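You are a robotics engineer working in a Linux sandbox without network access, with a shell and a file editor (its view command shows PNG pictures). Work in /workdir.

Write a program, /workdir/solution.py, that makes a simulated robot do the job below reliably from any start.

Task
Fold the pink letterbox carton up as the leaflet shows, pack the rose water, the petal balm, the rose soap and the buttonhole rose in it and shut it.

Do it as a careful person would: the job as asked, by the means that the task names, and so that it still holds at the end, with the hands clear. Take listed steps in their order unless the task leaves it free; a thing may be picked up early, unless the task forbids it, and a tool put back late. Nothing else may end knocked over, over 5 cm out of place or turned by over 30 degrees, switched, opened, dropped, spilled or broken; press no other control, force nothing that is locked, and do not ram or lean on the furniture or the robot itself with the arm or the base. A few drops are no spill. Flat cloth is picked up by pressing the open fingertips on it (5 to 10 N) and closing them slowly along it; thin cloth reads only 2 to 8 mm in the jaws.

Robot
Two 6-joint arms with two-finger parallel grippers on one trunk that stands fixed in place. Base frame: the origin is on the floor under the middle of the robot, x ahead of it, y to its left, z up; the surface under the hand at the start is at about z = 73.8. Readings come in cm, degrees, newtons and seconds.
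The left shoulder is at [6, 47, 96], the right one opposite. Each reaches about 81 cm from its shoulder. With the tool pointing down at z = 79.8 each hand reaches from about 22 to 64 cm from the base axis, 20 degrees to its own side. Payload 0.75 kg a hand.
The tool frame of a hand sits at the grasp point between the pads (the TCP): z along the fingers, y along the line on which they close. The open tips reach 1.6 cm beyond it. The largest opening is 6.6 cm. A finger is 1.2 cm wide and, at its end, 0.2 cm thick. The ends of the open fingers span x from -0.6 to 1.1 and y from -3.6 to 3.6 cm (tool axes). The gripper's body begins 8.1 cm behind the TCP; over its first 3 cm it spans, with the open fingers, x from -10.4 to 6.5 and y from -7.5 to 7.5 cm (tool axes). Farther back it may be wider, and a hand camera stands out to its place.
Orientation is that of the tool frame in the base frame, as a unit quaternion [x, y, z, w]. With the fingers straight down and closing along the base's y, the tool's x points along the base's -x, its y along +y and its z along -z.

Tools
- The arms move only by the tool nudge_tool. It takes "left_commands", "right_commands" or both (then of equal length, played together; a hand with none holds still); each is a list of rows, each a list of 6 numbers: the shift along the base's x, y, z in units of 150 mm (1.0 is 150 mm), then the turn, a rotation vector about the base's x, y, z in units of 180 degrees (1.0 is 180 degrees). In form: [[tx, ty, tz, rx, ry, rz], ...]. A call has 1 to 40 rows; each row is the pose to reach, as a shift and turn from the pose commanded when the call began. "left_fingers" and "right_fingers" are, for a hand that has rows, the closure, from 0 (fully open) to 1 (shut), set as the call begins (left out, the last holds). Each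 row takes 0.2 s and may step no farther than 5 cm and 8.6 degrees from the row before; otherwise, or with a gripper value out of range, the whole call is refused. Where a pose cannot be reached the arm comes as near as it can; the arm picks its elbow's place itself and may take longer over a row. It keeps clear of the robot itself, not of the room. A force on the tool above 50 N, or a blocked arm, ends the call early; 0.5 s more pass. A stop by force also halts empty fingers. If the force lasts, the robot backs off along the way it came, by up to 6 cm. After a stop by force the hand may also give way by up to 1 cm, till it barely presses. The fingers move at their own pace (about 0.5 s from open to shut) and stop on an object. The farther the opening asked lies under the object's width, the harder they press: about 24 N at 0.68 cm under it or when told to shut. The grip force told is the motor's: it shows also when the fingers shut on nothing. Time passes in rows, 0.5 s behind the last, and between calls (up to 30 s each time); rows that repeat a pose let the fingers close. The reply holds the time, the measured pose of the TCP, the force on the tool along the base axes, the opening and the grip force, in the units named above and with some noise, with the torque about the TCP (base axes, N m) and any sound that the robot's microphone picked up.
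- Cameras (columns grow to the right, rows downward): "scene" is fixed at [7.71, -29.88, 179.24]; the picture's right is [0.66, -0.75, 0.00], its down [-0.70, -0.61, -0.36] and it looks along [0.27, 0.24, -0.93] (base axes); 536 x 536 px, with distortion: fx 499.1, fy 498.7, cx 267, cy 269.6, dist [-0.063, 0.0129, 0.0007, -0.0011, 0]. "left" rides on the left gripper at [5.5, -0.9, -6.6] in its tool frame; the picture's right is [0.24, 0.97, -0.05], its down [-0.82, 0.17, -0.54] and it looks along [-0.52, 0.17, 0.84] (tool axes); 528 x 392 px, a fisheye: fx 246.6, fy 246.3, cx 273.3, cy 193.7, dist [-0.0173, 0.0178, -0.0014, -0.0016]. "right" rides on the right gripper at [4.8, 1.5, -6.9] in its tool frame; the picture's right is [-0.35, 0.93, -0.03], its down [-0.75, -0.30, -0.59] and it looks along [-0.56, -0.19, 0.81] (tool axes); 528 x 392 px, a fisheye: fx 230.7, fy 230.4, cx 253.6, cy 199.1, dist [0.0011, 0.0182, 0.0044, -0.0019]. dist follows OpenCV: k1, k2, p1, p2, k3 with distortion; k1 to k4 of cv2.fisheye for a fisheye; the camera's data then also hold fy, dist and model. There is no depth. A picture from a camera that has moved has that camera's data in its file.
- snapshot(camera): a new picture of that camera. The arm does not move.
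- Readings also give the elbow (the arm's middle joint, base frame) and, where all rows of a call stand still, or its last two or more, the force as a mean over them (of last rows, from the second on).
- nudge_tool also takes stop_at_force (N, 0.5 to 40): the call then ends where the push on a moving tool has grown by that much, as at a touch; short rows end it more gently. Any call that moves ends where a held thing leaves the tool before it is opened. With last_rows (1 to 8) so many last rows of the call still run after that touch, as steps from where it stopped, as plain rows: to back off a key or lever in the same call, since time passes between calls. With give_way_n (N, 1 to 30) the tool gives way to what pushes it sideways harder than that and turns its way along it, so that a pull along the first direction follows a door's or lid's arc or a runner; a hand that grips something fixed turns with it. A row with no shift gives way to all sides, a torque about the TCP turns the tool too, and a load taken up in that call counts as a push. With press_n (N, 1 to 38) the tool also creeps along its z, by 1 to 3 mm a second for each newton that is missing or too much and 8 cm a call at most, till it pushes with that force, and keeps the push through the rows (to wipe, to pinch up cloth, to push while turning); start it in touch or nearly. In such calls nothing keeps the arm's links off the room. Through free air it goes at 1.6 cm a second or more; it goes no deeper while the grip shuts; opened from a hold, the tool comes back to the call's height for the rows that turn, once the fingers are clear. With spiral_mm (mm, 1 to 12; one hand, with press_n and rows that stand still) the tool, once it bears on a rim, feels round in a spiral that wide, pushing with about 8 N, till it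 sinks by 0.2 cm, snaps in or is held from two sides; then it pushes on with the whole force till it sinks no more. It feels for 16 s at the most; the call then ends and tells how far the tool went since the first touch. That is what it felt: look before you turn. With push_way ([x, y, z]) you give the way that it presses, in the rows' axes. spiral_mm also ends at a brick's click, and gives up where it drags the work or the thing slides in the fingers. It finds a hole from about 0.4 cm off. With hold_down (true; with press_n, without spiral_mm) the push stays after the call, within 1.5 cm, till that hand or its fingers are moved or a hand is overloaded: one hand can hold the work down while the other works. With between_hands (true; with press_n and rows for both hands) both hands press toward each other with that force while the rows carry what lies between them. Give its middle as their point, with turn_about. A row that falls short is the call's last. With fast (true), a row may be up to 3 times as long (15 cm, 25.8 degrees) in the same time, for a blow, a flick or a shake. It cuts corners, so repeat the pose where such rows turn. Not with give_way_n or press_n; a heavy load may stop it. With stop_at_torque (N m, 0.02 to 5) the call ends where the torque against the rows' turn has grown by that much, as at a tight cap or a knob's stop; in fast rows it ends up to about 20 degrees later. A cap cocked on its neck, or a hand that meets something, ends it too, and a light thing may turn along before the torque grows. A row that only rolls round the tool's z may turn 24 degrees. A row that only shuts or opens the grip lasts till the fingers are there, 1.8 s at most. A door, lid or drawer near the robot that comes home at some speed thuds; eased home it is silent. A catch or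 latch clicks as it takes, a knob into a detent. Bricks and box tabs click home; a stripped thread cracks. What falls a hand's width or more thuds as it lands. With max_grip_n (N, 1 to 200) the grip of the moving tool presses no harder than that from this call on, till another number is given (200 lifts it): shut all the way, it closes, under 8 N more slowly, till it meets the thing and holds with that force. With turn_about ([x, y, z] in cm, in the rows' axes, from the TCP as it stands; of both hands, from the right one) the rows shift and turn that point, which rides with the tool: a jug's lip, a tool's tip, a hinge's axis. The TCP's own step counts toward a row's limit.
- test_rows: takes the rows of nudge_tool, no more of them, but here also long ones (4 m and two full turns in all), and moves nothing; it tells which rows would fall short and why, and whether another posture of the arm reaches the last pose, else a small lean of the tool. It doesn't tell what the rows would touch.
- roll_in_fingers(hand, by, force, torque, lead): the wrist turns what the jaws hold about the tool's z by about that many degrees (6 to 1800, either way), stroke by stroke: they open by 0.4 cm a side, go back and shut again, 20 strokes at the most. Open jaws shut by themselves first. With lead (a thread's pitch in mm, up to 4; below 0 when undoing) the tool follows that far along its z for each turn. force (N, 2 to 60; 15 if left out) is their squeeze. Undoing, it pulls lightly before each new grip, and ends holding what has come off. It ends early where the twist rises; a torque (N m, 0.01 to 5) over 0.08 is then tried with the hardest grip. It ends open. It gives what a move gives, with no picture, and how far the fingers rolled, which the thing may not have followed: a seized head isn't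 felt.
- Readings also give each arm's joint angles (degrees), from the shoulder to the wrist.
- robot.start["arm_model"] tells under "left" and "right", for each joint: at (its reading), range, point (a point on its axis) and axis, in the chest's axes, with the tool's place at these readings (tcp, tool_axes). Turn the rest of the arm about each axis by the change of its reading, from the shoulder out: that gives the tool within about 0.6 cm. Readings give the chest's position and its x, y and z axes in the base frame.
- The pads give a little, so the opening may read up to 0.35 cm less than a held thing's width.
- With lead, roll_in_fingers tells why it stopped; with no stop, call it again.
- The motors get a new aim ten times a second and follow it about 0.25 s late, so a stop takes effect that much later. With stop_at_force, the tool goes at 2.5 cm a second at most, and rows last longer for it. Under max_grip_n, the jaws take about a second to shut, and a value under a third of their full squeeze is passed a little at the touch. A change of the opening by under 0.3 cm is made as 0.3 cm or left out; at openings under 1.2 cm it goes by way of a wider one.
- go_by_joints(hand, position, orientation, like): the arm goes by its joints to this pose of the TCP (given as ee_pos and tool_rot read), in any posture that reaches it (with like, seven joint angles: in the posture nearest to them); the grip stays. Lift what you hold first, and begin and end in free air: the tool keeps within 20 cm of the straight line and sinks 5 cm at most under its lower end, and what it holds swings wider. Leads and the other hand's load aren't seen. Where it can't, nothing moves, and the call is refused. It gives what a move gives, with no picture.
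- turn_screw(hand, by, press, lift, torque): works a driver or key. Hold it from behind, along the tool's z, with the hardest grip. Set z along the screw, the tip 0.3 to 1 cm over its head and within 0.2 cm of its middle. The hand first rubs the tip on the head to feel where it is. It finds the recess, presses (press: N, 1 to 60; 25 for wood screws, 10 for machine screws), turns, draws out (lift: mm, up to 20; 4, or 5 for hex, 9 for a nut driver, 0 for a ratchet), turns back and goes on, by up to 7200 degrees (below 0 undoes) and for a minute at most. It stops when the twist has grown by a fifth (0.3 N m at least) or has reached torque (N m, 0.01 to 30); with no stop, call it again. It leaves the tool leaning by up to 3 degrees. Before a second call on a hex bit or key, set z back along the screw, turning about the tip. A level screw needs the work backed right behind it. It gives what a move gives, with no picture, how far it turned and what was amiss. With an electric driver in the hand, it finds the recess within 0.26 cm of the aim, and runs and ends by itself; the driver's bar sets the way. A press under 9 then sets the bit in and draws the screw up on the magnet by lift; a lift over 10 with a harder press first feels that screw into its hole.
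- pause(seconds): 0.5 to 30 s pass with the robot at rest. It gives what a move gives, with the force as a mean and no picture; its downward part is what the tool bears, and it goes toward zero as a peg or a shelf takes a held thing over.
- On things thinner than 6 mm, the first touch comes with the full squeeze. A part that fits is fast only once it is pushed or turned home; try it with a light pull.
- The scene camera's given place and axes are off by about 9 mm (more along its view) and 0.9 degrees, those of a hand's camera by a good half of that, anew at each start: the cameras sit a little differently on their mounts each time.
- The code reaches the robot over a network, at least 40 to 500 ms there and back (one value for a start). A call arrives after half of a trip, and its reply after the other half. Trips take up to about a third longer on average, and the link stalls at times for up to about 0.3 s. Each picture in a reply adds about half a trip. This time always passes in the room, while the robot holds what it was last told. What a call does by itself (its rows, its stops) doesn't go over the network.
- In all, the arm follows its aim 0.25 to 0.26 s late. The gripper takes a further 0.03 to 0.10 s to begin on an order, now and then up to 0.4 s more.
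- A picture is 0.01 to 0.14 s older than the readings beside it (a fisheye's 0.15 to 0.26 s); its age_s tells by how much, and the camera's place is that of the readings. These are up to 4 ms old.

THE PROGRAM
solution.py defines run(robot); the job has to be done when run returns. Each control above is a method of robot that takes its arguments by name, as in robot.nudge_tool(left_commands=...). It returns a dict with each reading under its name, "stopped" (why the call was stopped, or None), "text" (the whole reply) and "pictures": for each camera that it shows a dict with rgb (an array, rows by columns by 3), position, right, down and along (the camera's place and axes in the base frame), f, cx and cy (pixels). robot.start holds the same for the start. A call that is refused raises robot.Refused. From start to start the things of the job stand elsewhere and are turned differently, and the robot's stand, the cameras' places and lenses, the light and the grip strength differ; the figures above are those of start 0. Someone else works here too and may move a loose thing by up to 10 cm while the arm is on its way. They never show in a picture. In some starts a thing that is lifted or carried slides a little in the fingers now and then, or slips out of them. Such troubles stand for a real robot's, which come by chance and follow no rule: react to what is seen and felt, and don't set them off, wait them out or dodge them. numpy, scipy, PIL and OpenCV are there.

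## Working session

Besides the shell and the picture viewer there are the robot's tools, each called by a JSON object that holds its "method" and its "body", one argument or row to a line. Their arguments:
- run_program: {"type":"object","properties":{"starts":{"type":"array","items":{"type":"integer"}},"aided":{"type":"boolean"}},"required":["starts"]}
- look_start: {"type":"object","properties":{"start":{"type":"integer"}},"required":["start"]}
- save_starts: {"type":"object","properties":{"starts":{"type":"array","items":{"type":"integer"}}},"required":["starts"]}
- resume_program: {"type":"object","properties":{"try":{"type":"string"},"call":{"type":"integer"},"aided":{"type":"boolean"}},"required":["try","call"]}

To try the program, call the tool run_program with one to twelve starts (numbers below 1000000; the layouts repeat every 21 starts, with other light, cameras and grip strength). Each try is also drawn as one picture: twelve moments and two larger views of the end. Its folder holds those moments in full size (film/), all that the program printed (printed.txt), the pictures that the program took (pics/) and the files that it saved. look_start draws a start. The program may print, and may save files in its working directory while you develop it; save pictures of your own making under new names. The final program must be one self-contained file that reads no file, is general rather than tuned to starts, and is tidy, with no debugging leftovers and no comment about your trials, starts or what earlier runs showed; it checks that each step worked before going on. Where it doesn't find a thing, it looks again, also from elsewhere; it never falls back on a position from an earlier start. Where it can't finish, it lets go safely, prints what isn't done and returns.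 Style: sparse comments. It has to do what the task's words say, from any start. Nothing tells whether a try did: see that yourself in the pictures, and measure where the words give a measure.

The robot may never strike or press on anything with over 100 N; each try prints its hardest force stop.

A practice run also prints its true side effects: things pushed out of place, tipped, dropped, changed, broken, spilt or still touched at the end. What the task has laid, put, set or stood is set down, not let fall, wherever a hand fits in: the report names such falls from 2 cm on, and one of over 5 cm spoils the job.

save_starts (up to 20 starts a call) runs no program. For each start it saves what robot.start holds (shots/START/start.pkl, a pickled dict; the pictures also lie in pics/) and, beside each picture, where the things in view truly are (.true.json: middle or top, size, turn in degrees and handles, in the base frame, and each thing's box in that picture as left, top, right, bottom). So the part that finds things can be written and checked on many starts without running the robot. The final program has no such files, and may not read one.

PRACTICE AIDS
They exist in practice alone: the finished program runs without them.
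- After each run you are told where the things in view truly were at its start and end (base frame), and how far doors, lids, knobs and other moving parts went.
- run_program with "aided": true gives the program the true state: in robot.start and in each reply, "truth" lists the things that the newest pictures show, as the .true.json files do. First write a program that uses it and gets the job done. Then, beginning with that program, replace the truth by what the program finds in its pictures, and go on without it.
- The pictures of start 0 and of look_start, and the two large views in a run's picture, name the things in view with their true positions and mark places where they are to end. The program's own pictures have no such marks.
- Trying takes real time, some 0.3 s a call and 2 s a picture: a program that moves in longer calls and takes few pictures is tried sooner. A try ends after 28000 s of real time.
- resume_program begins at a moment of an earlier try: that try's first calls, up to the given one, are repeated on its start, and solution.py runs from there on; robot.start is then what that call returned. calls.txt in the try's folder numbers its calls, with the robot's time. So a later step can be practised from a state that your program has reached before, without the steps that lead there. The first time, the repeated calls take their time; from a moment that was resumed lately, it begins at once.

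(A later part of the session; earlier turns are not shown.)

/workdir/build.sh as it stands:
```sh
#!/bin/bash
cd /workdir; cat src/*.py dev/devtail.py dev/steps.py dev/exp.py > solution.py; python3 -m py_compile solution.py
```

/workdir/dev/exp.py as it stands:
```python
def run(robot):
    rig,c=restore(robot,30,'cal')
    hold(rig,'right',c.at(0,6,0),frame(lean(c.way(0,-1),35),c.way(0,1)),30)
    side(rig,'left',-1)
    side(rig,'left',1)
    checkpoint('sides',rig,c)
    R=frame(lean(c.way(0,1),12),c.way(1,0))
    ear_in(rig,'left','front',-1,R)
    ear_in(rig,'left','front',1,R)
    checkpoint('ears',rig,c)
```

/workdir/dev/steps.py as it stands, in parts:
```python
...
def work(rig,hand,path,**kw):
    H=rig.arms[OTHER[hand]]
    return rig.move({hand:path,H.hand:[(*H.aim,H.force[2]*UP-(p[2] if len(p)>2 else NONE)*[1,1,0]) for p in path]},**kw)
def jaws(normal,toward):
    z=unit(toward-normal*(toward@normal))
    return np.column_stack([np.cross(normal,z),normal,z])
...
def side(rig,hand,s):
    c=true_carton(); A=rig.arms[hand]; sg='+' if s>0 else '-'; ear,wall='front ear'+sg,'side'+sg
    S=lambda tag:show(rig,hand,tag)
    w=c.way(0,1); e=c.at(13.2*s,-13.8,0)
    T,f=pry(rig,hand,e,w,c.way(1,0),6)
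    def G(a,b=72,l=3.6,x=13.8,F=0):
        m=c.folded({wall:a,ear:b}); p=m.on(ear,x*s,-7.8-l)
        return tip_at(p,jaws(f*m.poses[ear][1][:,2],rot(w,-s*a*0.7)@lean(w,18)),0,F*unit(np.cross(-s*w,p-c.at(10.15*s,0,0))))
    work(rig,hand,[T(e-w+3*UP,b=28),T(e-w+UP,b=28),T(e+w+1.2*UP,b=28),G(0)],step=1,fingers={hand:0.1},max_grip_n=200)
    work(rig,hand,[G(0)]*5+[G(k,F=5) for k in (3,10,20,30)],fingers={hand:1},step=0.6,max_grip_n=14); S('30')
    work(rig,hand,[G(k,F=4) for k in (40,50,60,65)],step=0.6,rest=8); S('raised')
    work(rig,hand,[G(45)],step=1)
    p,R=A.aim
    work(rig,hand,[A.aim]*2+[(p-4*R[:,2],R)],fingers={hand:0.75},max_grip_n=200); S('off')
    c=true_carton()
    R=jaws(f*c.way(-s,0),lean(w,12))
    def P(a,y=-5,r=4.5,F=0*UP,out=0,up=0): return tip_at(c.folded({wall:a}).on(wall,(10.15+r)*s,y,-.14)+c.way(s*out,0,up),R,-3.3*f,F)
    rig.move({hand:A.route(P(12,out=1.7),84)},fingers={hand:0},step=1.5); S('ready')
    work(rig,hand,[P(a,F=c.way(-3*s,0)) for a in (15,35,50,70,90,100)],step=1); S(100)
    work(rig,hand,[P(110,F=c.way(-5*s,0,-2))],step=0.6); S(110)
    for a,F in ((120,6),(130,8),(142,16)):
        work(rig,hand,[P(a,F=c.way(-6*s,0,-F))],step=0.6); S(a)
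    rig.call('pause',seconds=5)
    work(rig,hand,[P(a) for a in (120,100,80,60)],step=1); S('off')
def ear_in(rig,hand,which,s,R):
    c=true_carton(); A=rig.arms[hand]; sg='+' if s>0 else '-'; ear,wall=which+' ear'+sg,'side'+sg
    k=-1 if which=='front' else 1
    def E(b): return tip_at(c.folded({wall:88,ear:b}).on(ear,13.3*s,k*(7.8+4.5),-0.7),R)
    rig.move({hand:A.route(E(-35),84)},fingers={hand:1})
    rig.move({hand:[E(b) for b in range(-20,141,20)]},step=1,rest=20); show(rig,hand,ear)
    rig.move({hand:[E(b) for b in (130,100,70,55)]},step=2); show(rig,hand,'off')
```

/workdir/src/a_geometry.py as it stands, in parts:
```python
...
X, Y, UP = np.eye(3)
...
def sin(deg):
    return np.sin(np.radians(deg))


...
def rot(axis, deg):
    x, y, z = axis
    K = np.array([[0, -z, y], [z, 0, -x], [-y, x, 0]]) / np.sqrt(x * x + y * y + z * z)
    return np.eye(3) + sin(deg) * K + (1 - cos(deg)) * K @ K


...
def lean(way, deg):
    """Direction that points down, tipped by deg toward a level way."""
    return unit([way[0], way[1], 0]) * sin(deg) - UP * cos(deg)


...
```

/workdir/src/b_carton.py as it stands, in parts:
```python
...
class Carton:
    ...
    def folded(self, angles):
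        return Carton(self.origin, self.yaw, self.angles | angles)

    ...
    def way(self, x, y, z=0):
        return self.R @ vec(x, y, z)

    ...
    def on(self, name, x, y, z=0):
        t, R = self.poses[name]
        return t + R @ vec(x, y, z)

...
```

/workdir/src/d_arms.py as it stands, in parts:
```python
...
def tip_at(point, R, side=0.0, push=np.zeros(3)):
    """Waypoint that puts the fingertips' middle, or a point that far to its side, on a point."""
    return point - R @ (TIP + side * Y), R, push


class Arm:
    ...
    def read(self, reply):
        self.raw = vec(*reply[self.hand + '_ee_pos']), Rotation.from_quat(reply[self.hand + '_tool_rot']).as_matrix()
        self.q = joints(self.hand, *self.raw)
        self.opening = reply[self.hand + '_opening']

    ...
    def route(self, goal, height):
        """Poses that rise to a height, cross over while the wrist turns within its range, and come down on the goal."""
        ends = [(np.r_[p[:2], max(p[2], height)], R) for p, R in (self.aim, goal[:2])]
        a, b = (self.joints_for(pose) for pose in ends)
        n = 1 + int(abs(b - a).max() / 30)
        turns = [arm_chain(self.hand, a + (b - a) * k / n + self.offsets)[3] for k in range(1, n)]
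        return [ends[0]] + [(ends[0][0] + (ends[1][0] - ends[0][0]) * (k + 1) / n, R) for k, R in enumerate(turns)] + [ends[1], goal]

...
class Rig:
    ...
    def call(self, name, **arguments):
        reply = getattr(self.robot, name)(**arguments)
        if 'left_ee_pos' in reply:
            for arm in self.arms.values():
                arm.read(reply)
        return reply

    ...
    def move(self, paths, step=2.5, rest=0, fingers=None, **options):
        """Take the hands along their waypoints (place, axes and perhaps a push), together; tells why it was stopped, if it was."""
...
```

{"method": "resume_program", "body": {
  "try": "030_start14",
  "call": 46,
  "aided": true
}}

```text
start 14: the program ran to its end; ended at 214 s after 40 calls; force stops 0; side effects: giftbox is still touched; picture: runs/042_start14/film.png
truly, at the start (base frame, cm): pink letterbox carton middle [42.5, 0.4, 74.3], turned -178.0 degrees; rose water middle [43.6, 39.8, 75.5], turned 146.0 degrees; pink letterbox carton inside top [42.5, 0.3, 74.5], turned -178.0 degrees; petal balm middle [62.7, 25.8, 75.4], turned -16.0 degrees; rose soap middle [39.6, -45.1, 75.3], turned 66.0 degrees; buttonhole rose middle [39.2, -37.1, 76.2], turned 78.0 degrees; pink letterbox carton right front ear middle [29.3, 10.7, 74.3], turned to -0.0 degrees (shut 90.0, open 0.0); pink letterbox carton front wall middle [42.1, 11.2, 74.3], turned to -0.0 degrees (shut 90.0, open 0.0); pink letterbox carton wall top middle [42.0, 14.2, 74.3], turned to -0.0 degrees (shut 90.0, open 0.0); pink letterbox carton right side middle [29.7, 0.0, 74.3], turned to 0.0 degrees (shut 90.0, open 0.0); pink letterbox carton inner wall middle [41.9, 17.2, 74.3], turned to -0.0 degrees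 (shut 90.0, open 0.0); pink letterbox carton right back ear middle [30.1, -10.8, 74.3], turned to 0.0 degrees (shut 90.0, open 0.0); pink letterbox carton right lid wing middle [31.5, -21.4, 74.3], turned to 0.0 degrees (shut 90.0, open 0.0); pink letterbox carton back wall middle [42.9, -10.4, 74.3], turned to -0.0 degrees (shut 90.0, open 0.0); pink letterbox carton lid middle [43.2, -20.7, 74.3], turned to 0.0 degrees (shut 90.0, open 0.0); pink letterbox carton left front ear middle [54.9, 11.6, 74.3], turned to -0.0 degrees (shut 90.0, open 0.0)
truly, at the end (base frame, cm): pink letterbox carton middle [43.2, 0.6, 74.3], turned -179.0 degrees; rose water middle [43.6, 39.8, 75.5], turned 146.0 degrees; pink letterbox carton inside top [43.2, 0.5, 74.5], turned -179.0 degrees; petal balm middle [62.7, 25.8, 75.4], turned -16.0 degrees; rose soap middle [39.6, -45.1, 75.3], turned 66.0 degrees; buttonhole rose middle [39.2, -37.1, 76.2], turned 78.0 degrees; pink letterbox carton right front ear middle [33.3, 9.2, 78.2], turned to 72.1 degrees (shut 90.0, open 0.0); pink letterbox carton back wall middle [43.4, -10.2, 74.3], turned to 0.0 degrees (shut 90.0, open 0.0); pink letterbox carton front wall middle [43.0, 11.5, 74.3], turned to 0.1 degrees (shut 90.0, open 0.0); pink letterbox carton wall top middle [43.0, 14.4, 74.4], turned to 1.1 degrees (shut 90.0, open 0.0); pink letterbox carton inner wall middle [43.0, 17.4, 74.4], turned to 0.1 degrees (shut 90.0, open 0.0); pink letterbox carton right back ear middle [31.5, -10.3, 76.4], turned to 0.7 degrees (shut 90.0, open 0.0); pink letterbox carton left back ear middle [55.2, -9.9, 76.4], turned to 0.0 degrees (shut 90.0, open 0.0); pink letterbox carton right side middle [31.3, 0.5, 76.4], turned to 49.4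 degrees (shut 90.0, open 0.0); pink letterbox carton left side middle [55.0, 0.8, 76.4], turned to 51.0 degrees (shut 90.0, open 0.0); pink letterbox carton lid middle [43.5, -20.5, 74.3], turned to -0.0 degrees (shut 90.0, open 0.0)
truly, parts that move: pink letterbox carton right front ear turns from 90 (shut) to 0 (open) degrees: -0 at the start, -0 to 127.2 on the way, 72.1 at the end; pink letterbox carton front wall turns from 90 (shut) to 0 (open) degrees: -0 at the start, -3.1 to 0.1 on the way, 0.1 at the end; pink letterbox carton wall top turns from 90 (shut) to 0 (open) degrees: -0 at the start, -0 to 2.2 on the way, 1.1 at the end; pink letterbox carton right side turns from 90 (shut) to 0 (open) degrees: 0 at the start, 0 to 95.2 on the way, 49.4 at the end; pink letterbox carton inner wall turns from 90 (shut) to 0 (open) degrees: -0 at the start, -0 to 0.1 on the way, 0.1 at the end; pink letterbox carton right back ear turns from 90 (shut) to 0 (open) degrees: 0 at the start, 0 to 0.7 on the way, 0.7 at the end; pink letterbox carton right lid wing turns from 90 (shut) to 0 (open) degrees: 0 at the start, 0 to 0 on the way, 0 at the end; pink letterbox carton back wall turns from 90 (shut) to 0 (open) degrees: -0 at the start, -0 to 0.8 on the way, 0 at the end
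  lift o2.54 e[-0.1 -0.1  0.5] F[ 2. -4.  0.] [51] c42.8,0.6 y-179 fe-=50
  30 o0.24 e[ 0.  -0.2 -0.4] F[-16.   7.  -7.] [53] c42.6,0.7 y-178 fe-=73 side-=25
  raised o0.24 e[-0.1 -0.3 -0.1] F[-6. -0.  1.] [54] c42.5,0.8 y-177 side-=55
  off o1.63 e[ 0.   0.1 -0. ] F[-7.  6. -4.] [56] c42.5,0.8 y-177 fe-=40 side-=27
  ready o6.6 e[ 1.4 -1.1 -0.2] F[ 12. -10.   3.] [57] c42.5,0.8 y-177 
  100 o6.6 e[-0.3 -0.5 -0.7] F[-19.  11.  -6.] [58] c42.4,0.8 y-177 side-=93
  110 o6.6 e[-0.6 -0.7 -0.4] F[-20.   8.  -3.] [59] c42.2,0.9 y-176 front=-2
  120 o6.6 e[-1.  -0.9 -0.1] F[-20.   7.   1.] [60] c42.0,1.0 y-174 tilt1 side-=96 top=2
  130 o6.6 e[-1.4 -1.   0.3] F[-22.   8.   4.] [61] c41.9,1.0 y-174 tilt1 
  142 o6.6 e[-1.6 -1.3  0.1] F[-21.   4.   7.] [62] c41.4,1.1 y-171 tilt1 
  off o6.6 e[ 0.  -0.1 -0.2] F[ 11. -12.   1.] [64] c41.3,1.0 y-170 front=0 side-=55
  lift o2.21 e[0.1 0.1 0.7] F[-1.  2. -2.] [67] c41.4,1.1 y-170 fe+=18
  30 o0.24 e[-0.   0.  -0.1] F[10. -7. -0.] [69] c41.4,1.1 y-170 fe+=73 side+=27
  raised o0.24 e[-0.  -0.1 -0.1] F[11. -7.  4.] [70] c41.4,1.1 y-171 side+=60
  off o1.63 e[-0.1  0.   0.1] F[ 0. -0. -5.] [72] c41.4,1.1 y-171 fe+=40 side+=30
  ready o6.6 e[0.1 0.  0. ] F[-1.  1.  4.] [73] c41.5,1.1 y-171 
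  100 o6.6 e[ 0.5 -0.  -0.1] F[ 12. -10.   3.] [74] c41.5,1.1 y-171 side+=94
  110 o6.6 e[0.6 0.1 0. ] F[ 13. -10.   5.] [75] c41.9,0.9 y-172 front=-2
  120 o6.6 e[ 1.   0.3 -0.2] F[17. -8.  8.] [76] c42.1,0.8 y-173 
  130 o6.6 e[ 1.3  0.2 -0.5] F[18. -8.  8.] [77] c42.5,0.7 y-175 
  142 o6.6 e[ 1.3 -0.3 -1.6] F[16. -5.  7.] [78] c43.1,0.6 y-178 front=-0
  off o6.6 e[-0.1  0.   0.1] F[-6.  8. -3.] [80] c43.2,0.6 y-179 side+=53
CHECKPOINT sides call 80
  front ear- o0.0 e[ 0.1 -0.1 -0.2] F[ 13. -11.   1.] [82] c43.2,0.6 y-179 fe-=128 side-=52
  off o0.0 e[ 0.2 -0.1 -0.3] F[-5.  4. -3.] [83] c43.2,0.6 y-179 fe-=73
  front ear+ o0.0 e[-0.1 -0.1 -0. ] F[ 6. -8.  2.] [85] c43.2,0.6 y-179 fe+=127 side+=50
  off o0.0 e[-0.1  0.1  0.2] F[-7.  8. -4.] [86] c43.2,0.6 y-179 fe+=72
CHECKPOINT ears call 86
```

```bash
cd /workdir && python3 - <<'E'
s=open('dev/steps.py').read()
a=s.index("    R=jaws(f*c.way(-s,0),lean(w,12))"); b=s.index("def ear_in")
s=s[:a]+'''    R=jaws(f*c.way(s,0),lean(w,18))
    def P(a,y=-6.2,r=4.5,F=0*UP,out=0,up=0,R=R): return tip_at(c.folded({wall:a}).on(wall,(10.15+r)*s,y,-.14)+c.way(s*out,0,up),R,2.64*f,F)
    rig.move({hand:A.route(P(12,out=1.5),84)},fingers={hand:0.2},step=1.5); S('ready'); print(A.q)
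    work(rig,hand,[P(a,F=c.way(-3*s,0),r=r) for a,r in ((15,4.5),(35,4.3),(50,4),(70,3.5),(86,3))],step=1); S(86)
    def W(t): return P(88,r=3,F=c.way(-3*s,0),out=0.6*sin(min(t,90)),R=jaws(f*rot(UP,s*t)@c.way(s,0),lean(w,18-t/8)))
    work(rig,hand,[W(t) for t in (30,60,90,112)],step=1,rest=3); S('fork')
    work(rig,hand,[W(t) for t in (90,60,30)]+[P(90,F=c.way(-3*s,0))],step=1); S('back')
    work(rig,hand,[P(110,F=c.way(-4*s,0,-2))],step=0.6); S(110)
    for a,F in ((125,6),(144,14)):
        work(rig,hand,[P(a,F=c.way(-5*s,0,-F))],step=0.6); S(a)
    rig.call('pause',seconds=5)
    work(rig,hand,[P(a) for a in (120,100,80,60)],step=1); S('off')
'''+s[b:]
open('dev/steps.py','w').write(s)
E
./build.sh
```

```text
(no output)
```

{"method": "resume_program", "body": {
  "try": "030_start14",
  "call": 46,
  "aided": true
}}

```text
start 14: the program ran to its end; ended at 233 s after 48 calls; force stops 1, the hardest at 50 N; side effects: the hand isn't clear of giftbox; picture: runs/043_start14/film.png
truly, at the start (base frame, cm): pink letterbox carton middle [42.5, 0.4, 74.3], turned -178.0 degrees; rose water middle [43.6, 39.8, 75.5], turned 146.0 degrees; pink letterbox carton inside top [42.5, 0.3, 74.5], turned -178.0 degrees; petal balm middle [62.7, 25.8, 75.4], turned -16.0 degrees; rose soap middle [39.6, -45.1, 75.3], turned 66.0 degrees; buttonhole rose middle [39.2, -37.1, 76.2], turned 78.0 degrees; pink letterbox carton right front ear middle [29.3, 10.7, 74.3], turned to -0.0 degrees (shut 90.0, open 0.0); pink letterbox carton front wall middle [42.1, 11.2, 74.3], turned to -0.0 degrees (shut 90.0, open 0.0); pink letterbox carton wall top middle [42.0, 14.2, 74.3], turned to -0.0 degrees (shut 90.0, open 0.0); pink letterbox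 carton right side middle [29.7, 0.0, 74.3], turned to 0.0 degrees (shut 90.0, open 0.0); pink letterbox carton inner wall middle [41.9, 17.2, 74.3], turned to -0.0 degrees (shut 90.0, open 0.0); pink letterbox carton right back ear middle [30.1, -10.8, 74.3], turned to 0.0 degrees (shut 90.0, open 0.0); pink letterbox carton right lid wing middle [31.5, -21.4, 74.3], turned to 0.0 degrees (shut 90.0, open 0.0); pink letterbox carton back wall middle [42.9, -10.4, 74.3], turned to -0.0 degrees (shut 90.0, open 0.0); pink letterbox carton lid middle [43.2, -20.7, 74.3], turned to 0.0 degrees (shut 90.0, open 0.0); pink letterbox carton left front ear middle [54.9, 11.6, 74.3], turned to -0.0 degrees (shut 90.0, open 0.0)
truly, at the end (base frame, cm): pink letterbox carton middle [46.5, -3.1, 74.4], turned 172.0 degrees; rose water middle [43.6, 39.8, 75.5], turned 146.0 degrees; pink letterbox carton inside top [46.5, -3.3, 74.6], turned 172.0 degrees; petal balm middle [62.7, 25.8, 75.4], turned -16.0 degrees; rose soap middle [39.6, -45.1, 75.3], turned 66.0 degrees; buttonhole rose middle [39.2, -37.1, 76.2], turned 78.0 degrees; pink letterbox carton right front ear middle [38.1, 8.8, 77.2], turned to 6.1 degrees (shut 90.0, open 0.0); pink letterbox carton back wall middle [45.0, -13.8, 74.3], turned to 0.7 degrees (shut 90.0, open 0.0); pink letterbox carton right side middle [36.3, -1.8, 77.1], turned to 87.9 degrees (shut 90.0, open 0.0); pink letterbox carton right back ear middle [33.8, -12.0, 76.9], turned to -22.4 degrees (shut 90.0, open 0.0); pink letterbox carton left side middle [56.8, -4.6, 77.1], turned to 85.1 degrees (shut 90.0, open 0.0); pink letterbox carton left back ear middle [55.8, -15.2, 76.9], turned to -9.0 degrees (shut 90.0, open 0.0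); pink letterbox carton wall top middle [48.4, 10.6, 74.3], turned to 0.6 degrees (shut 90.0, open 0.0); pink letterbox carton front wall middle [48.0, 7.6, 74.5], turned to -2.8 degrees (shut 90.0, open 0.0); pink letterbox carton inner wall middle [48.8, 13.5, 74.3], turned to 1.5 degrees (shut 90.0, open 0.0); pink letterbox carton left front ear middle [55.0, 3.8, 77.4], turned to 85.5 degrees (shut 90.0, open 0.0)
truly, parts that move: pink letterbox carton right front ear turns from 90 (shut) to 0 (open) degrees: -0 at the start, -59 to 73 on the way, 6.1 at the end; pink letterbox carton front wall turns from 90 (shut) to 0 (open) degrees: -0 at the start, -2.8 to -0 on the way, -2.8 at the end; pink letterbox carton wall top turns from 90 (shut) to 0 (open) degrees: -0 at the start, -0 to 0.6 on the way, 0.6 at the end; pink letterbox carton right side turns from 90 (shut) to 0 (open) degrees: 0 at the start, 0 to 151.3 on the way, 87.9 at the end; pink letterbox carton inner wall turns from 90 (shut) to 0 (open) degrees: -0 at the start, -0 to 1.5 on the way, 1.5 at the end; pink letterbox carton right back ear turns from 90 (shut) to 0 (open) degrees: 0 at the start, -46.1 to 0 on the way, -22.4 at the end; pink letterbox carton right lid wing turns from 90 (shut) to 0 (open) degrees: 0 at the start, 0 to 0 on the way, 0 at the end; pink letterbox carton back wall turns from 90 (shut) to 0 (open) degrees: -0 at the start, -0 to 0.7 on the way, 0.7 at the end
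0.7 y-178 fe-=41 side-=26
  ready o5.23 e[ 0.  -0.1 -0.2] F[-3.  2.  2.] [58] c42.5,0.7 y-178 
[ -32.24   65.5    38.46  -19.72   64.93 -119.36]
  86 o5.3 e[-0.2 -0.2  0. ] F[-16.   8.  -2.] [59] c42.5,0.7 y-178 side-=82
  fork o5.23 e[ 1.1 -0.5 -0.4] F[-9.  8.  2.] [61] c42.4,0.7 y-177 fe-=-57 side-=108
  back o5.28 e[ 0.2 -0.1 -0.6] F[-13.   9.  -4.] [63] c42.4,0.7 y-177 fe-=-19 side-=90
  110 o5.28 e[ 0.3 -0.1 -0.5] F[-14.   8.  -3.] [64] c42.4,0.7 y-177 side-=113
  125 o5.3 e[ 0.6 -0.1 -0.7] F[-13.   9.  -1.] [65] c42.4,0.7 y-177 side-=135
  144 o5.35 e[ 0.1 -0.2 -0.2] F[-16.  10.   4.] [66] c42.3,0.8 y-177 be-=-18 fe-=-22 side-=144
  off o5.23 e[-0.  -0.1 -0.2] F[11. -9.  2.] [68] c42.3,0.8 y-177 be-=-11 fe-=-19 side-=85
  lift o1.58 e[0.1 0.2 0.9] F[ 0. -4.  3.] [71] c42.3,0.8 y-176 fe+=60
  30 o0.24 e[-0.1 -0.  -0.1] F[11. -7. -1.] [73] c42.4,0.8 y-177 fe+=73 side+=27
  raised o0.24 e[-0.1 -0.1 -0.1] F[13. -6.  4.] [74] c42.4,0.7 y-177 side+=60
  off o1.63 e[-0. -0.  0.] F[ 1.  0. -5.] [76] c42.4,0.8 y-177 fe+=40 side+=30
  ready o5.33 e[ 0.1  0.  -0. ] F[-1.  0.  3.] [78] c42.4,0.8 y-177 
[-56.03  31.29 107.33 -24.26  25.58  48.06]
  86 o5.38 e[0.1 0.1 0.1] F[10. -6.  3.] [79] c42.4,0.8 y-177 side+=85
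  fork o5.35 e[-0.1  0.3  0.4] F[-3.  8. -2.] [81] c42.5,0.8 y-177 fe+=-59 side+=98
  back o5.35 e[-0.2 -0.1  0.2] F[ 8. -6.  1.] [83] c42.5,0.8 y-177 fe+=-21 side+=92
  110 o5.38 e[-0.1  0.   0. ] F[ 9. -5.  3.] [84] c42.5,0.8 y-177 side+=110
  125 o5.35 e[-0.2 -0.2 -0.2] F[ 7. -4.  4.] [85] c42.5,0.8 y-177 side+=129
  144 o5.4 e[ 0.  -0.4 -0.5] F[11. -7. 14.] [86] c42.5,0.8 y-177 be+=-28 fe+=-31 side+=148
  off o5.33 e[-0.   0.   0.1] F[-6.  7. -3.] [88] c42.5,0.8 y-177 be+=-22 fe+=-21 side+=88
CHECKPOINT sides call 88
  front ear- o0.0 e[-0.1 -0.2 -0.1] F[ 12. -12.   2.] [90] c42.5,0.8 y-177 fe-=150 side-=91
  off o0.0 e[ 0.1 -0.1 -0.2] F[-11.   8.  -5.] [91] c42.5,0.8 y-177 fe-=86 side-=80
  !! 93 {'stopped in row 17 (left hand)': 'the force on the tool passed its limit at 50 N (the readings are from after the stop); the commanded pose is now the measured one'}
  STOP 93 stopped in row 17 (left hand): the force on the tool passed its limit at 50 N (the readings are from after the stop); the commanded pose is now the measured one
  front ear+ o0.0 e[0. 0. 0.] F[-5.  3.  1.] [93] c46.3,-2.7 y172 tilt1 front=-3 be-=-9 side-=85 fe+=8 side+=92
  off o0.0 e[-0.6  0.4  1.4] F[-7.  7. -3.] [94] c46.5,-3.1 y172 tilt1 fe+=6 side+=88
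CHECKPOINT ears call 94
```

```bash
cd /workdir && ls && wc -l src/*.py dev/*.py
```

```text
__pycache__
build.sh
dev
pics
runs
shots
solution.py
src
start0
v
  163 src/a_geometry.py
   92 src/b_carton.py
   68 src/c_blank.py
  161 src/d_arms.py
   80 src/e_calibrate.py
   27 dev/base0.py
   75 dev/base1.py
   73 dev/devtail.py
   10 dev/exp.py
   38 dev/exp_side.py
   53 dev/fit1.py
   25 dev/kincal.py
   15 dev/lib.py
   50 dev/model1.py
   57 dev/steps.py
   34 dev/util.py
 1021 total
```

```bash
cd /workdir && cat src/a_geometry.py src/b_carton.py src/d_arms.py
```

```text
"""Folds the letterbox carton, packs the four gifts in it and shuts it."""
import re

import cv2
import numpy as np
from scipy.optimize import least_squares
from scipy.spatial.transform import Rotation

HANDS = ('left', 'right')
SIDE = {'left': 1, 'right': -1}
REACH = 59.2


class Failed(Exception):
    pass


# ---------------------------------------------------------------- geometry

def vec(*values):
    return np.array(values, float)


X, Y, UP = np.eye(3)


def unit(v):
    v = np.asarray(v, float)
    return v / np.linalg.norm(v)


def sin(deg):
    return np.sin(np.radians(deg))


def cos(deg):
    return np.cos(np.radians(deg))


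def wrap(deg):
    return (deg + 180) % 360 - 180


def heading(v):
    return np.degrees(np.arctan2(v[1], v[0]))


def rot(axis, deg):
    x, y, z = axis
    K = np.array([[0, -z, y], [z, 0, -x], [-y, x, 0]]) / np.sqrt(x * x + y * y + z * z)
    return np.eye(3) + sin(deg) * K + (1 - cos(deg)) * K @ K


def turn(rotvec):
    return Rotation.from_rotvec(rotvec, degrees=True).as_matrix()


def turn_of(R):
    return Rotation.from_matrix(R).as_rotvec(degrees=True)


def frame(z, x):
    z = unit(z)
    x = unit(x - z * (x @ z))
    return np.column_stack([x, np.cross(z, x), z])


def lean(way, deg):
    """Direction that points down, tipped by deg toward a level way."""
    return unit([way[0], way[1], 0]) * sin(deg) - UP * cos(deg)


def between(a, b, t):
    return a[0] + (b[0] - a[0]) * t, turn(turn_of(b[1] @ a[1].T) * t) @ a[1]


DOWN = frame(-UP, -X)


def shoulder(hand):
    return vec(6, 47 * SIDE[hand], 96)


def stretch(hand, p, R):
    return np.linalg.norm(p - 19.97 * R[:, 2] - shoulder(hand))


def joints(hand, p, R):
    w = p - 19.97 * R[:, 2] - shoulder(hand)
    a, b, d = 30.585, 30.0, np.clip(np.linalg.norm(w), 1, 60.58)
    crank = np.arctan2(5.955, 30)
    waist = heading(w)
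    lift = np.degrees(np.arctan2(np.hypot(w[0], w[1]), w[2]) - np.arccos((a * a + d * d - b * b) / (2 * a * d)) - crank)
    bend = np.degrees(np.pi - np.arccos((a * a + b * b - d * d) / (2 * a * b)) + crank)
    M = (rot(UP, waist) @ rot(Y, lift + bend)).T @ R
    return vec(waist, lift, bend, heading(M[:, 2]), np.degrees(np.arccos(np.clip(M[2, 2], -1, 1))), heading([-M[2, 0], M[2, 1]]))


def arm_chain(hand, q):
    """Elbow, wrist, TCP and tool axes at the joint angles q."""
    upper = rot(UP, q[0]) @ rot(Y, q[1])
    fore = upper @ rot(Y, q[2])
    R = fore @ rot(UP, q[3]) @ rot(Y, q[4]) @ rot(UP, q[5])
    elbow = shoulder(hand) + upper @ vec(5.955, 0, 30)
    wrist = elbow + 30 * fore[:, 2]
    return elbow, wrist, wrist + 19.97 * R[:, 2], R


# ---------------------------------------------------------------- cameras

class View:
    """A picture together with its camera."""

    def __init__(self, picture):
        self.rgb = np.asarray(picture['rgb'], np.float32)
        self.p = vec(*picture['position'])
        self.R = Rotation.from_matrix(np.column_stack([picture[k] for k in ('right', 'down', 'along')])).as_matrix()
        self.f = vec(picture['f'], picture.get('fy', picture['f']))
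        self.c = vec(picture['cx'], picture['cy'])
        self.fisheye = picture.get('model') == 'fisheye'
        self.dist = np.r_[picture.get('dist', []), np.zeros(5)]

    def moved(self, shift, rotvec, about):
        other = View.__new__(View)
        other.__dict__.update(self.__dict__)
        R = turn(rotvec)
        other.p, other.R = R @ (self.p - about) + about + shift, R @ self.R
        return other

    def _lens(self, c):
        d = self.dist
        if self.fisheye:
            r = np.hypot(c[..., 0], c[..., 1]) + 1e-9
            t = np.minimum(np.arctan2(r, c[..., 2]), 1.6)
            return c[..., :2] * (t * (1 + t ** 2 * (d[0] + t ** 2 * (d[1] + t ** 2 * (d[2] + t ** 2 * d[3])))) / r)[..., None]
        depth = np.maximum(c[..., 2], 1e-3)
        a, b = c[..., 0] / depth, c[..., 1] / depth
        r2 = np.minimum(a * a + b * b, 2.0)
        k = 1 + r2 * (d[0] + r2 * (d[1] + r2 * d[4]))
        return np.stack([a * k + 2 * d[2] * a * b + d[3] * (r2 + 2 * a * a), b * k + d[2] * (r2 + 2 * b * b) + 2 * d[3] * a * b], -1)

    def project(self, points):
        return self._lens((points - self.p) @ self.R) * self.f + self.c

    def rays(self, pixels):
        goal = (np.asarray(pixels, float) - self.c) / self.f
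        m = goal.copy()
        for _ in range(8):
            r = np.linalg.norm(m, axis=-1, keepdims=True) + 1e-9
            c = np.concatenate([m * np.sin(r) / r, np.cos(r)] if self.fisheye else [m, np.ones_like(r)], -1)
            m = m + goal - self._lens(c)
        return (c / np.linalg.norm(c, axis=-1, keepdims=True)) @ self.R.T

    def on_level(self, pixels, z):
        d = self.rays(pixels)
        return self.p + d * ((z - self.p[2]) / np.minimum(d[..., 2:], -1e-3))


def sample(image, pixels, outside=0, nearest=False):
    uv = np.asarray(pixels, np.float32)
    return cv2.remap(image, uv[..., 0], uv[..., 1], cv2.INTER_NEAREST if nearest else cv2.INTER_LINEAR, borderValue=outside)


# ---------------------------------------------------------------- the carton
# Carton frame: origin under the middle of its bottom, +Y toward the lid, Z up. '+' and '-' name the two X sides.

HALF = 0.14


def blank_panels():
    """name: (parent, point on its crease, crease axis, outline), as the blank lies flat."""
    def both(half):
        return half + [(-x, y) for x, y in half[::-1]]

    panels = {
        'bottom': (None, (0, 0), (1, 0), both([(10.15, -8.15), (10.15, 8.15)])),
        'front': ('bottom', (0, -8.15), (-1, 0), both([(10.2, -13.5), (10.2, -8.15)])),
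        'top': ('front', (0, -13.5), (-1, 0), both([(9.9, -14.2), (9.9, -13.5)])),
        'inner': ('top', (0, -14.2), (-1, 0),
                  both([(3.9, -19.3), (4.1, -19.6), (7.1, -19.6), (7.3, -19.3), (9.55, -19.3), (9.9, -14.2)])),
        'back': ('bottom', (0, 8.15), (1, 0), both([(10.2, 8.15), (10.2, 13.45)])),
        'lid': ('back', (0, 13.45), (1, 0), both([(9.7, 13.45), (9.7, 28.7)])),
        'flap': ('lid', (0, 28.7), (1, 0), both([(9.2, 28.7), (8.0, 33.2)]))}
    paired = {
        'side': ('bottom', (10.15, 0), (0, -1), [(10.15, -7.8), (15.45, -7.8), (15.45, 7.8), (10.15, 7.8)]),
        'front ear': ('side', (0, -7.8), (-1, 0), [(10.5, -7.8), (10.5, -13.8), (14.25, -13.8), (15.15, -11.85), (15.15, -7.8)]),
        'back ear': ('side', (0, 7.8), (1, 0), [(15.3, 7.8), (15.3, 11.85), (14.3, 13.8), (10.5, 13.8), (10.5, 7.8)]),
        'wing': ('lid', (9.7, 0), (0, -1), [(9.7, 13.95), (11.0, 14.6), (12.6, 16.2), (14.2, 18.9), (14.2, 26.3), (9.7, 28.0)])}
    for s, sign in ((1, '+'), (-1, '-')):
        for name, (parent, at, axis, outline) in paired.items():
            panels[name + sign] = (parent + sign * (parent == 'side'), (s * at[0], at[1]), (axis[0], s * axis[1]),
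                                   [(s * x, y) for x, y in outline][::s])
    return panels


PANELS = blank_panels()
NAMES = list(PANELS)
OUTLINES = [np.array(panel[3], np.float32) for panel in PANELS.values()]


def edge_samples(step=0.5):
    """Points along the outlines and slots: panel number, place, outward normal, whether on a crease."""
    slots = [(0, np.array([(c - 1.8, -7.8), (c - 1.8, -7.35), (c + 1.8, -7.35), (c + 1.8, -7.8)])) for c in (5.6, -5.6)]
    rows = []
    for k, (panel, loop) in enumerate(list(enumerate(OUTLINES)) + slots):
        for a, b in zip(loop, np.roll(loop, -1, 0)):
            n = max(1, int(np.linalg.norm(b - a) / step))
            out = unit([b[1] - a[1], a[0] - b[0]])
            for t in (np.arange(n) + 0.5) / n:
                p = a + (b - a) * t
                beyond = tuple(map(float, p + 0.03 * out))
                crease = k < len(OUTLINES) and any(cv2.pointPolygonTest(o, beyond, False) > 0 for o in OUTLINES)
                rows.append([panel, *p, 0, *out, 0, crease])
    rows = np.array(rows)
    return rows[:, 0].astype(int), rows[:, 1:4], rows[:, 4:7], rows[:, 7] > 0


EDGE_PANEL, EDGE_AT, EDGE_OUT, EDGE_CREASE = edge_samples()


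class Carton:
    """Where the carton stands and how far each crease is folded."""

    def __init__(self, origin, yaw, angles=None):
        self.origin, self.yaw, self.R = vec(*origin), yaw, rot(UP, yaw)
        self.angles = {name: 0.0 for name in NAMES[1:]} | (angles or {})
        self.poses = {'bottom': (self.origin + HALF * UP, self.R)}
        for name in NAMES[1:]:
            parent, at, axis, _ = PANELS[name]
            (t, R), fold, o = self.poses[parent], rot((*axis, 0), self.angles[name]), vec(*at, 0)
            self.poses[name] = (t + R @ (o - fold @ o), R @ fold)

    def folded(self, angles):
        return Carton(self.origin, self.yaw, self.angles | angles)

    def at(self, x, y, z):
        return self.origin + self.R @ vec(x, y, z)

    def way(self, x, y, z=0):
        return self.R @ vec(x, y, z)

    def local(self, points):
        return (points - self.origin) @ self.R

    def on(self, name, x, y, z=0):
        t, R = self.poses[name]
        return t + R @ vec(x, y, z)

    def edges(self):
        """Edge samples in the base frame: place, outward normal and the panel's normal."""
        t = np.array([self.poses[n][0] for n in NAMES])[EDGE_PANEL]
        R = np.array([self.poses[n][1] for n in NAMES])[EDGE_PANEL]
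        return t + np.einsum('nij,nj->ni', R, EDGE_AT), np.einsum('nij,nj->ni', R, EDGE_OUT), R[:, :, 2]


# ---------------------------------------------------------------- the arms

STIFFNESS = vec(147, 265, 300, 75, 117, 40)
TIP = vec(0.27, 0, 1.6)


def tip_at(point, R, side=0.0, push=np.zeros(3)):
    """Waypoint that puts the fingertips' middle, or a point that far to its side, on a point."""
    return point - R @ (TIP + side * Y), R, push


class Arm:
    """One arm: its calibration and the state of the friction compensation. Poses are true poses of the TCP."""

    def __init__(self, hand, reply):
        self.hand = hand
        self.offsets, self.shift, self.mount = np.zeros(6), np.zeros(3), np.zeros(6)
        self.band = vec(0.16, 1.25, 0.45, 0.15, 0.25, 0.35)
        self.sag = vec(0, 1.45, 0.4, 0, 0, 0)
        self.force = np.zeros(3)
        self.going, self.bias = np.zeros(6), np.zeros(6)
        self.read(reply)
        self.sent = (self.raw[0], DOWN if np.linalg.norm(turn_of(self.raw[1] @ DOWN.T)) < 5 else self.raw[1])
        self.aim = self.pose

    def read(self, reply):
        self.raw = vec(*reply[self.hand + '_ee_pos']), Rotation.from_quat(reply[self.hand + '_tool_rot']).as_matrix()
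        self.q = joints(self.hand, *self.raw)
        self.opening = reply[self.hand + '_opening']

    @property
    def pose(self):
        _, _, p, R = arm_chain(self.hand, self.q + self.offsets)
        return p + self.shift, R

    def joints_for(self, pose):
        return joints(self.hand, pose[0] - self.shift, pose[1]) - self.offsets

    def give(self, q, force):
        """How far the joints yield when the fingertips push with a force."""
        at = arm_chain(self.hand, q)[2]
        levers = np.array([arm_chain(self.hand, q + 0.1 * e)[2] - at for e in np.eye(6)]) / np.radians(0.1) / 100
        return np.degrees(levers @ force / STIFFNESS)

    def command(self, pose, force):
        """The pose to send so that the soft, sticky joints go on to the given one and push there with the force."""
        q = self.joints_for(pose)
        self.going = np.clip(self.going + wrap(q - self.joints_for(self.aim)) / 0.12, -1, 1)
        self.aim, self.force = pose, force
        lead = self.band * self.going - self.sag + self.bias + (self.give(q, force) if force.any() else 0)
        return arm_chain(self.hand, q + lead)[2:]

    def route(self, goal, height):
        """Poses that rise to a height, cross over while the wrist turns within its range, and come down on the goal."""
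        ends = [(np.r_[p[:2], max(p[2], height)], R) for p, R in (self.aim, goal[:2])]
        a, b = (self.joints_for(pose) for pose in ends)
        n = 1 + int(abs(b - a).max() / 30)
        turns = [arm_chain(self.hand, a + (b - a) * k / n + self.offsets)[3] for k in range(1, n)]
        return [ends[0]] + [(ends[0][0] + (ends[1][0] - ends[0][0]) * (k + 1) / n, R) for k, R in enumerate(turns)] + [ends[1], goal]

    def tip(self, side=0.0):
        p, R = self.pose
        return p + R @ (TIP + side * Y)

    def true_view(self, view):
        """The hand camera's picture with its calibrated place."""
        (p0, R0), (p, R) = self.raw, self.pose
        return view.moved(p + R @ self.mount[:3] - p0, turn_of(R @ turn(self.mount[3:]) @ R0.T), p0)


class Rig:
    """Moves the arms and takes pictures."""

    def __init__(self, robot):
        self.robot = robot
        self.arms = {hand: Arm(hand, robot.start) for hand in HANDS}
        self.heard = ''

    def call(self, name, **arguments):
        reply = getattr(self.robot, name)(**arguments)
        if 'left_ee_pos' in reply:
            for arm in self.arms.values():
                arm.read(reply)
        return reply

    def go(self, hand, pose):
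        """Go by the joints, which also makes the commanded pose known again."""
        arm = self.arms[hand]
        q = arm.joints_for(pose)
        p, R = arm_chain(hand, q)[2:]
        self.call('go_by_joints', hand=hand, position=p.tolist(), orientation=Rotation.from_matrix(R).as_quat().tolist())
        arm.sent, arm.aim, arm.bias, arm.going, arm.force = (p, R), pose, np.zeros(6), np.zeros(6), np.zeros(3)

    def picture(self, camera):
        return View(self.call('snapshot', camera=camera)['pictures'][camera])

    def move(self, paths, step=2.5, rest=0, fingers=None, **options):
        """Take the hands along their waypoints (place, axes and perhaps a push), together; tells why it was stopped, if it was."""
        paths = {hand: path if isinstance(path, list) else [path] for hand, path in paths.items()}
        wanted = {hand: [] for hand in paths}
        for k in range(max(map(len, paths.values())) + rest):
            legs = {hand: ((*self.arms[hand].aim, self.arms[hand].force), (*path[min(k, len(path) - 1)], np.zeros(3)))
                    for hand, path in paths.items()}
            n = max(1, *(int(np.ceil(max(np.linalg.norm(b[0] - a[0]) / step, np.linalg.norm(turn_of(b[1] @ a[1].T)) / 6,
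                                         np.linalg.norm(b[2] - a[2]) / 7))) for a, b in legs.values()))
            for hand, (a, b) in legs.items():
                wanted[hand] += [self.arms[hand].command(between(a, b, t), a[2] + (b[2] - a[2]) * t) for t in np.arange(1, n + 1) / n]
        for hand, closure in (fingers or {}).items():
            options[hand + '_fingers'] = float(closure)
        return self.send(wanted, **options)

    def send(self, wanted, **options):
        rows = {hand: [self.arms[hand].sent] for hand in wanted}
        for poses in zip(*wanted.values()):
            legs = {hand: (rows[hand][-1], within_reach(hand, pose)) for hand, pose in zip(wanted, poses)}
            n = max(1, *(int(np.ceil(max(np.linalg.norm(b[0] - a[0]) / 4.8, np.linalg.norm(turn_of(b[1] @ a[1].T)) / 8.2)))
                         for a, b in legs.values()))
            for hand, (a, b) in legs.items():
                rows[hand] += [between(a, b, (i + 1) / n) for i in range(n)]
        done, total = 0, len(rows[hand]) - 1
        while done < total:
            n = min(40, total - done)
            while any(np.linalg.norm(turn_of(R @ r[done][1].T)) > 100 for r in rows.values() for _, R in r[done:done + n + 1]):
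                n -= 1
            for hand, r in rows.items():
                p0, R0 = r[done]
                options[hand + '_commands'] = [np.r_[(p - p0) / 15, turn_of(R @ R0.T) / 180].tolist() for p, R in r[done + 1:done + n + 1]]
                self.arms[hand].sent = r[done + n]
            reply = self.call('nudge_tool', **options)
            short = re.search(r'\(row (\d+): (.*?); short by ([\d.]+) cm', ' '.join(str(v) for k, v in reply.items() if 'out of reach' in k))
            if reply['stopped'] or short:
                for hand, r in rows.items():
                    arm = self.arms[hand]
                    arm.sent, arm.aim, arm.bias, arm.going = arm.raw, arm.pose, np.zeros(6), np.zeros(6)
                    if not reply['stopped']:
                        a, b = r[done + int(short[1]) - 1], r[done + int(short[1])]
                        missing = float(short[3]) * any(k.startswith(hand + ' hand out') for k in reply)
                        arm.sent = between(b, a, min(1, missing / (np.linalg.norm(b[0] - a[0]) + 1e-6)))
                return reply['stopped'] or short[2]
            done += n
        return None

    def settle(self, *hands, within=0.2, tries=3, most=3.0):
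        """Correct the commands until the hands stand where they were aimed; tells whether they do."""
        for attempt in range(tries + 1):
            off = [self.arms[h] for h in hands if np.linalg.norm(self.arms[h].pose[0] - self.arms[h].aim[0]) > within]
            if not off or attempt == tries:
                return not off
            for arm in off:
                error = wrap(arm.joints_for((arm.aim[0], arm.pose[1]) if attempt else arm.aim) - arm.q)
                arm.going = np.where(abs(error) > 0.1, np.sign(error), arm.going)
                arm.bias = np.clip(arm.bias + 0.9 * error, -most, most)
            self.move({arm.hand: arm.aim for arm in off})


def within_reach(hand, pose):
    p, R = pose
    wrist = p - 19.97 * R[:, 2] - shoulder(hand)
    return p - wrist * max(0.0, 1 - REACH / np.linalg.norm(wrist)), R
```

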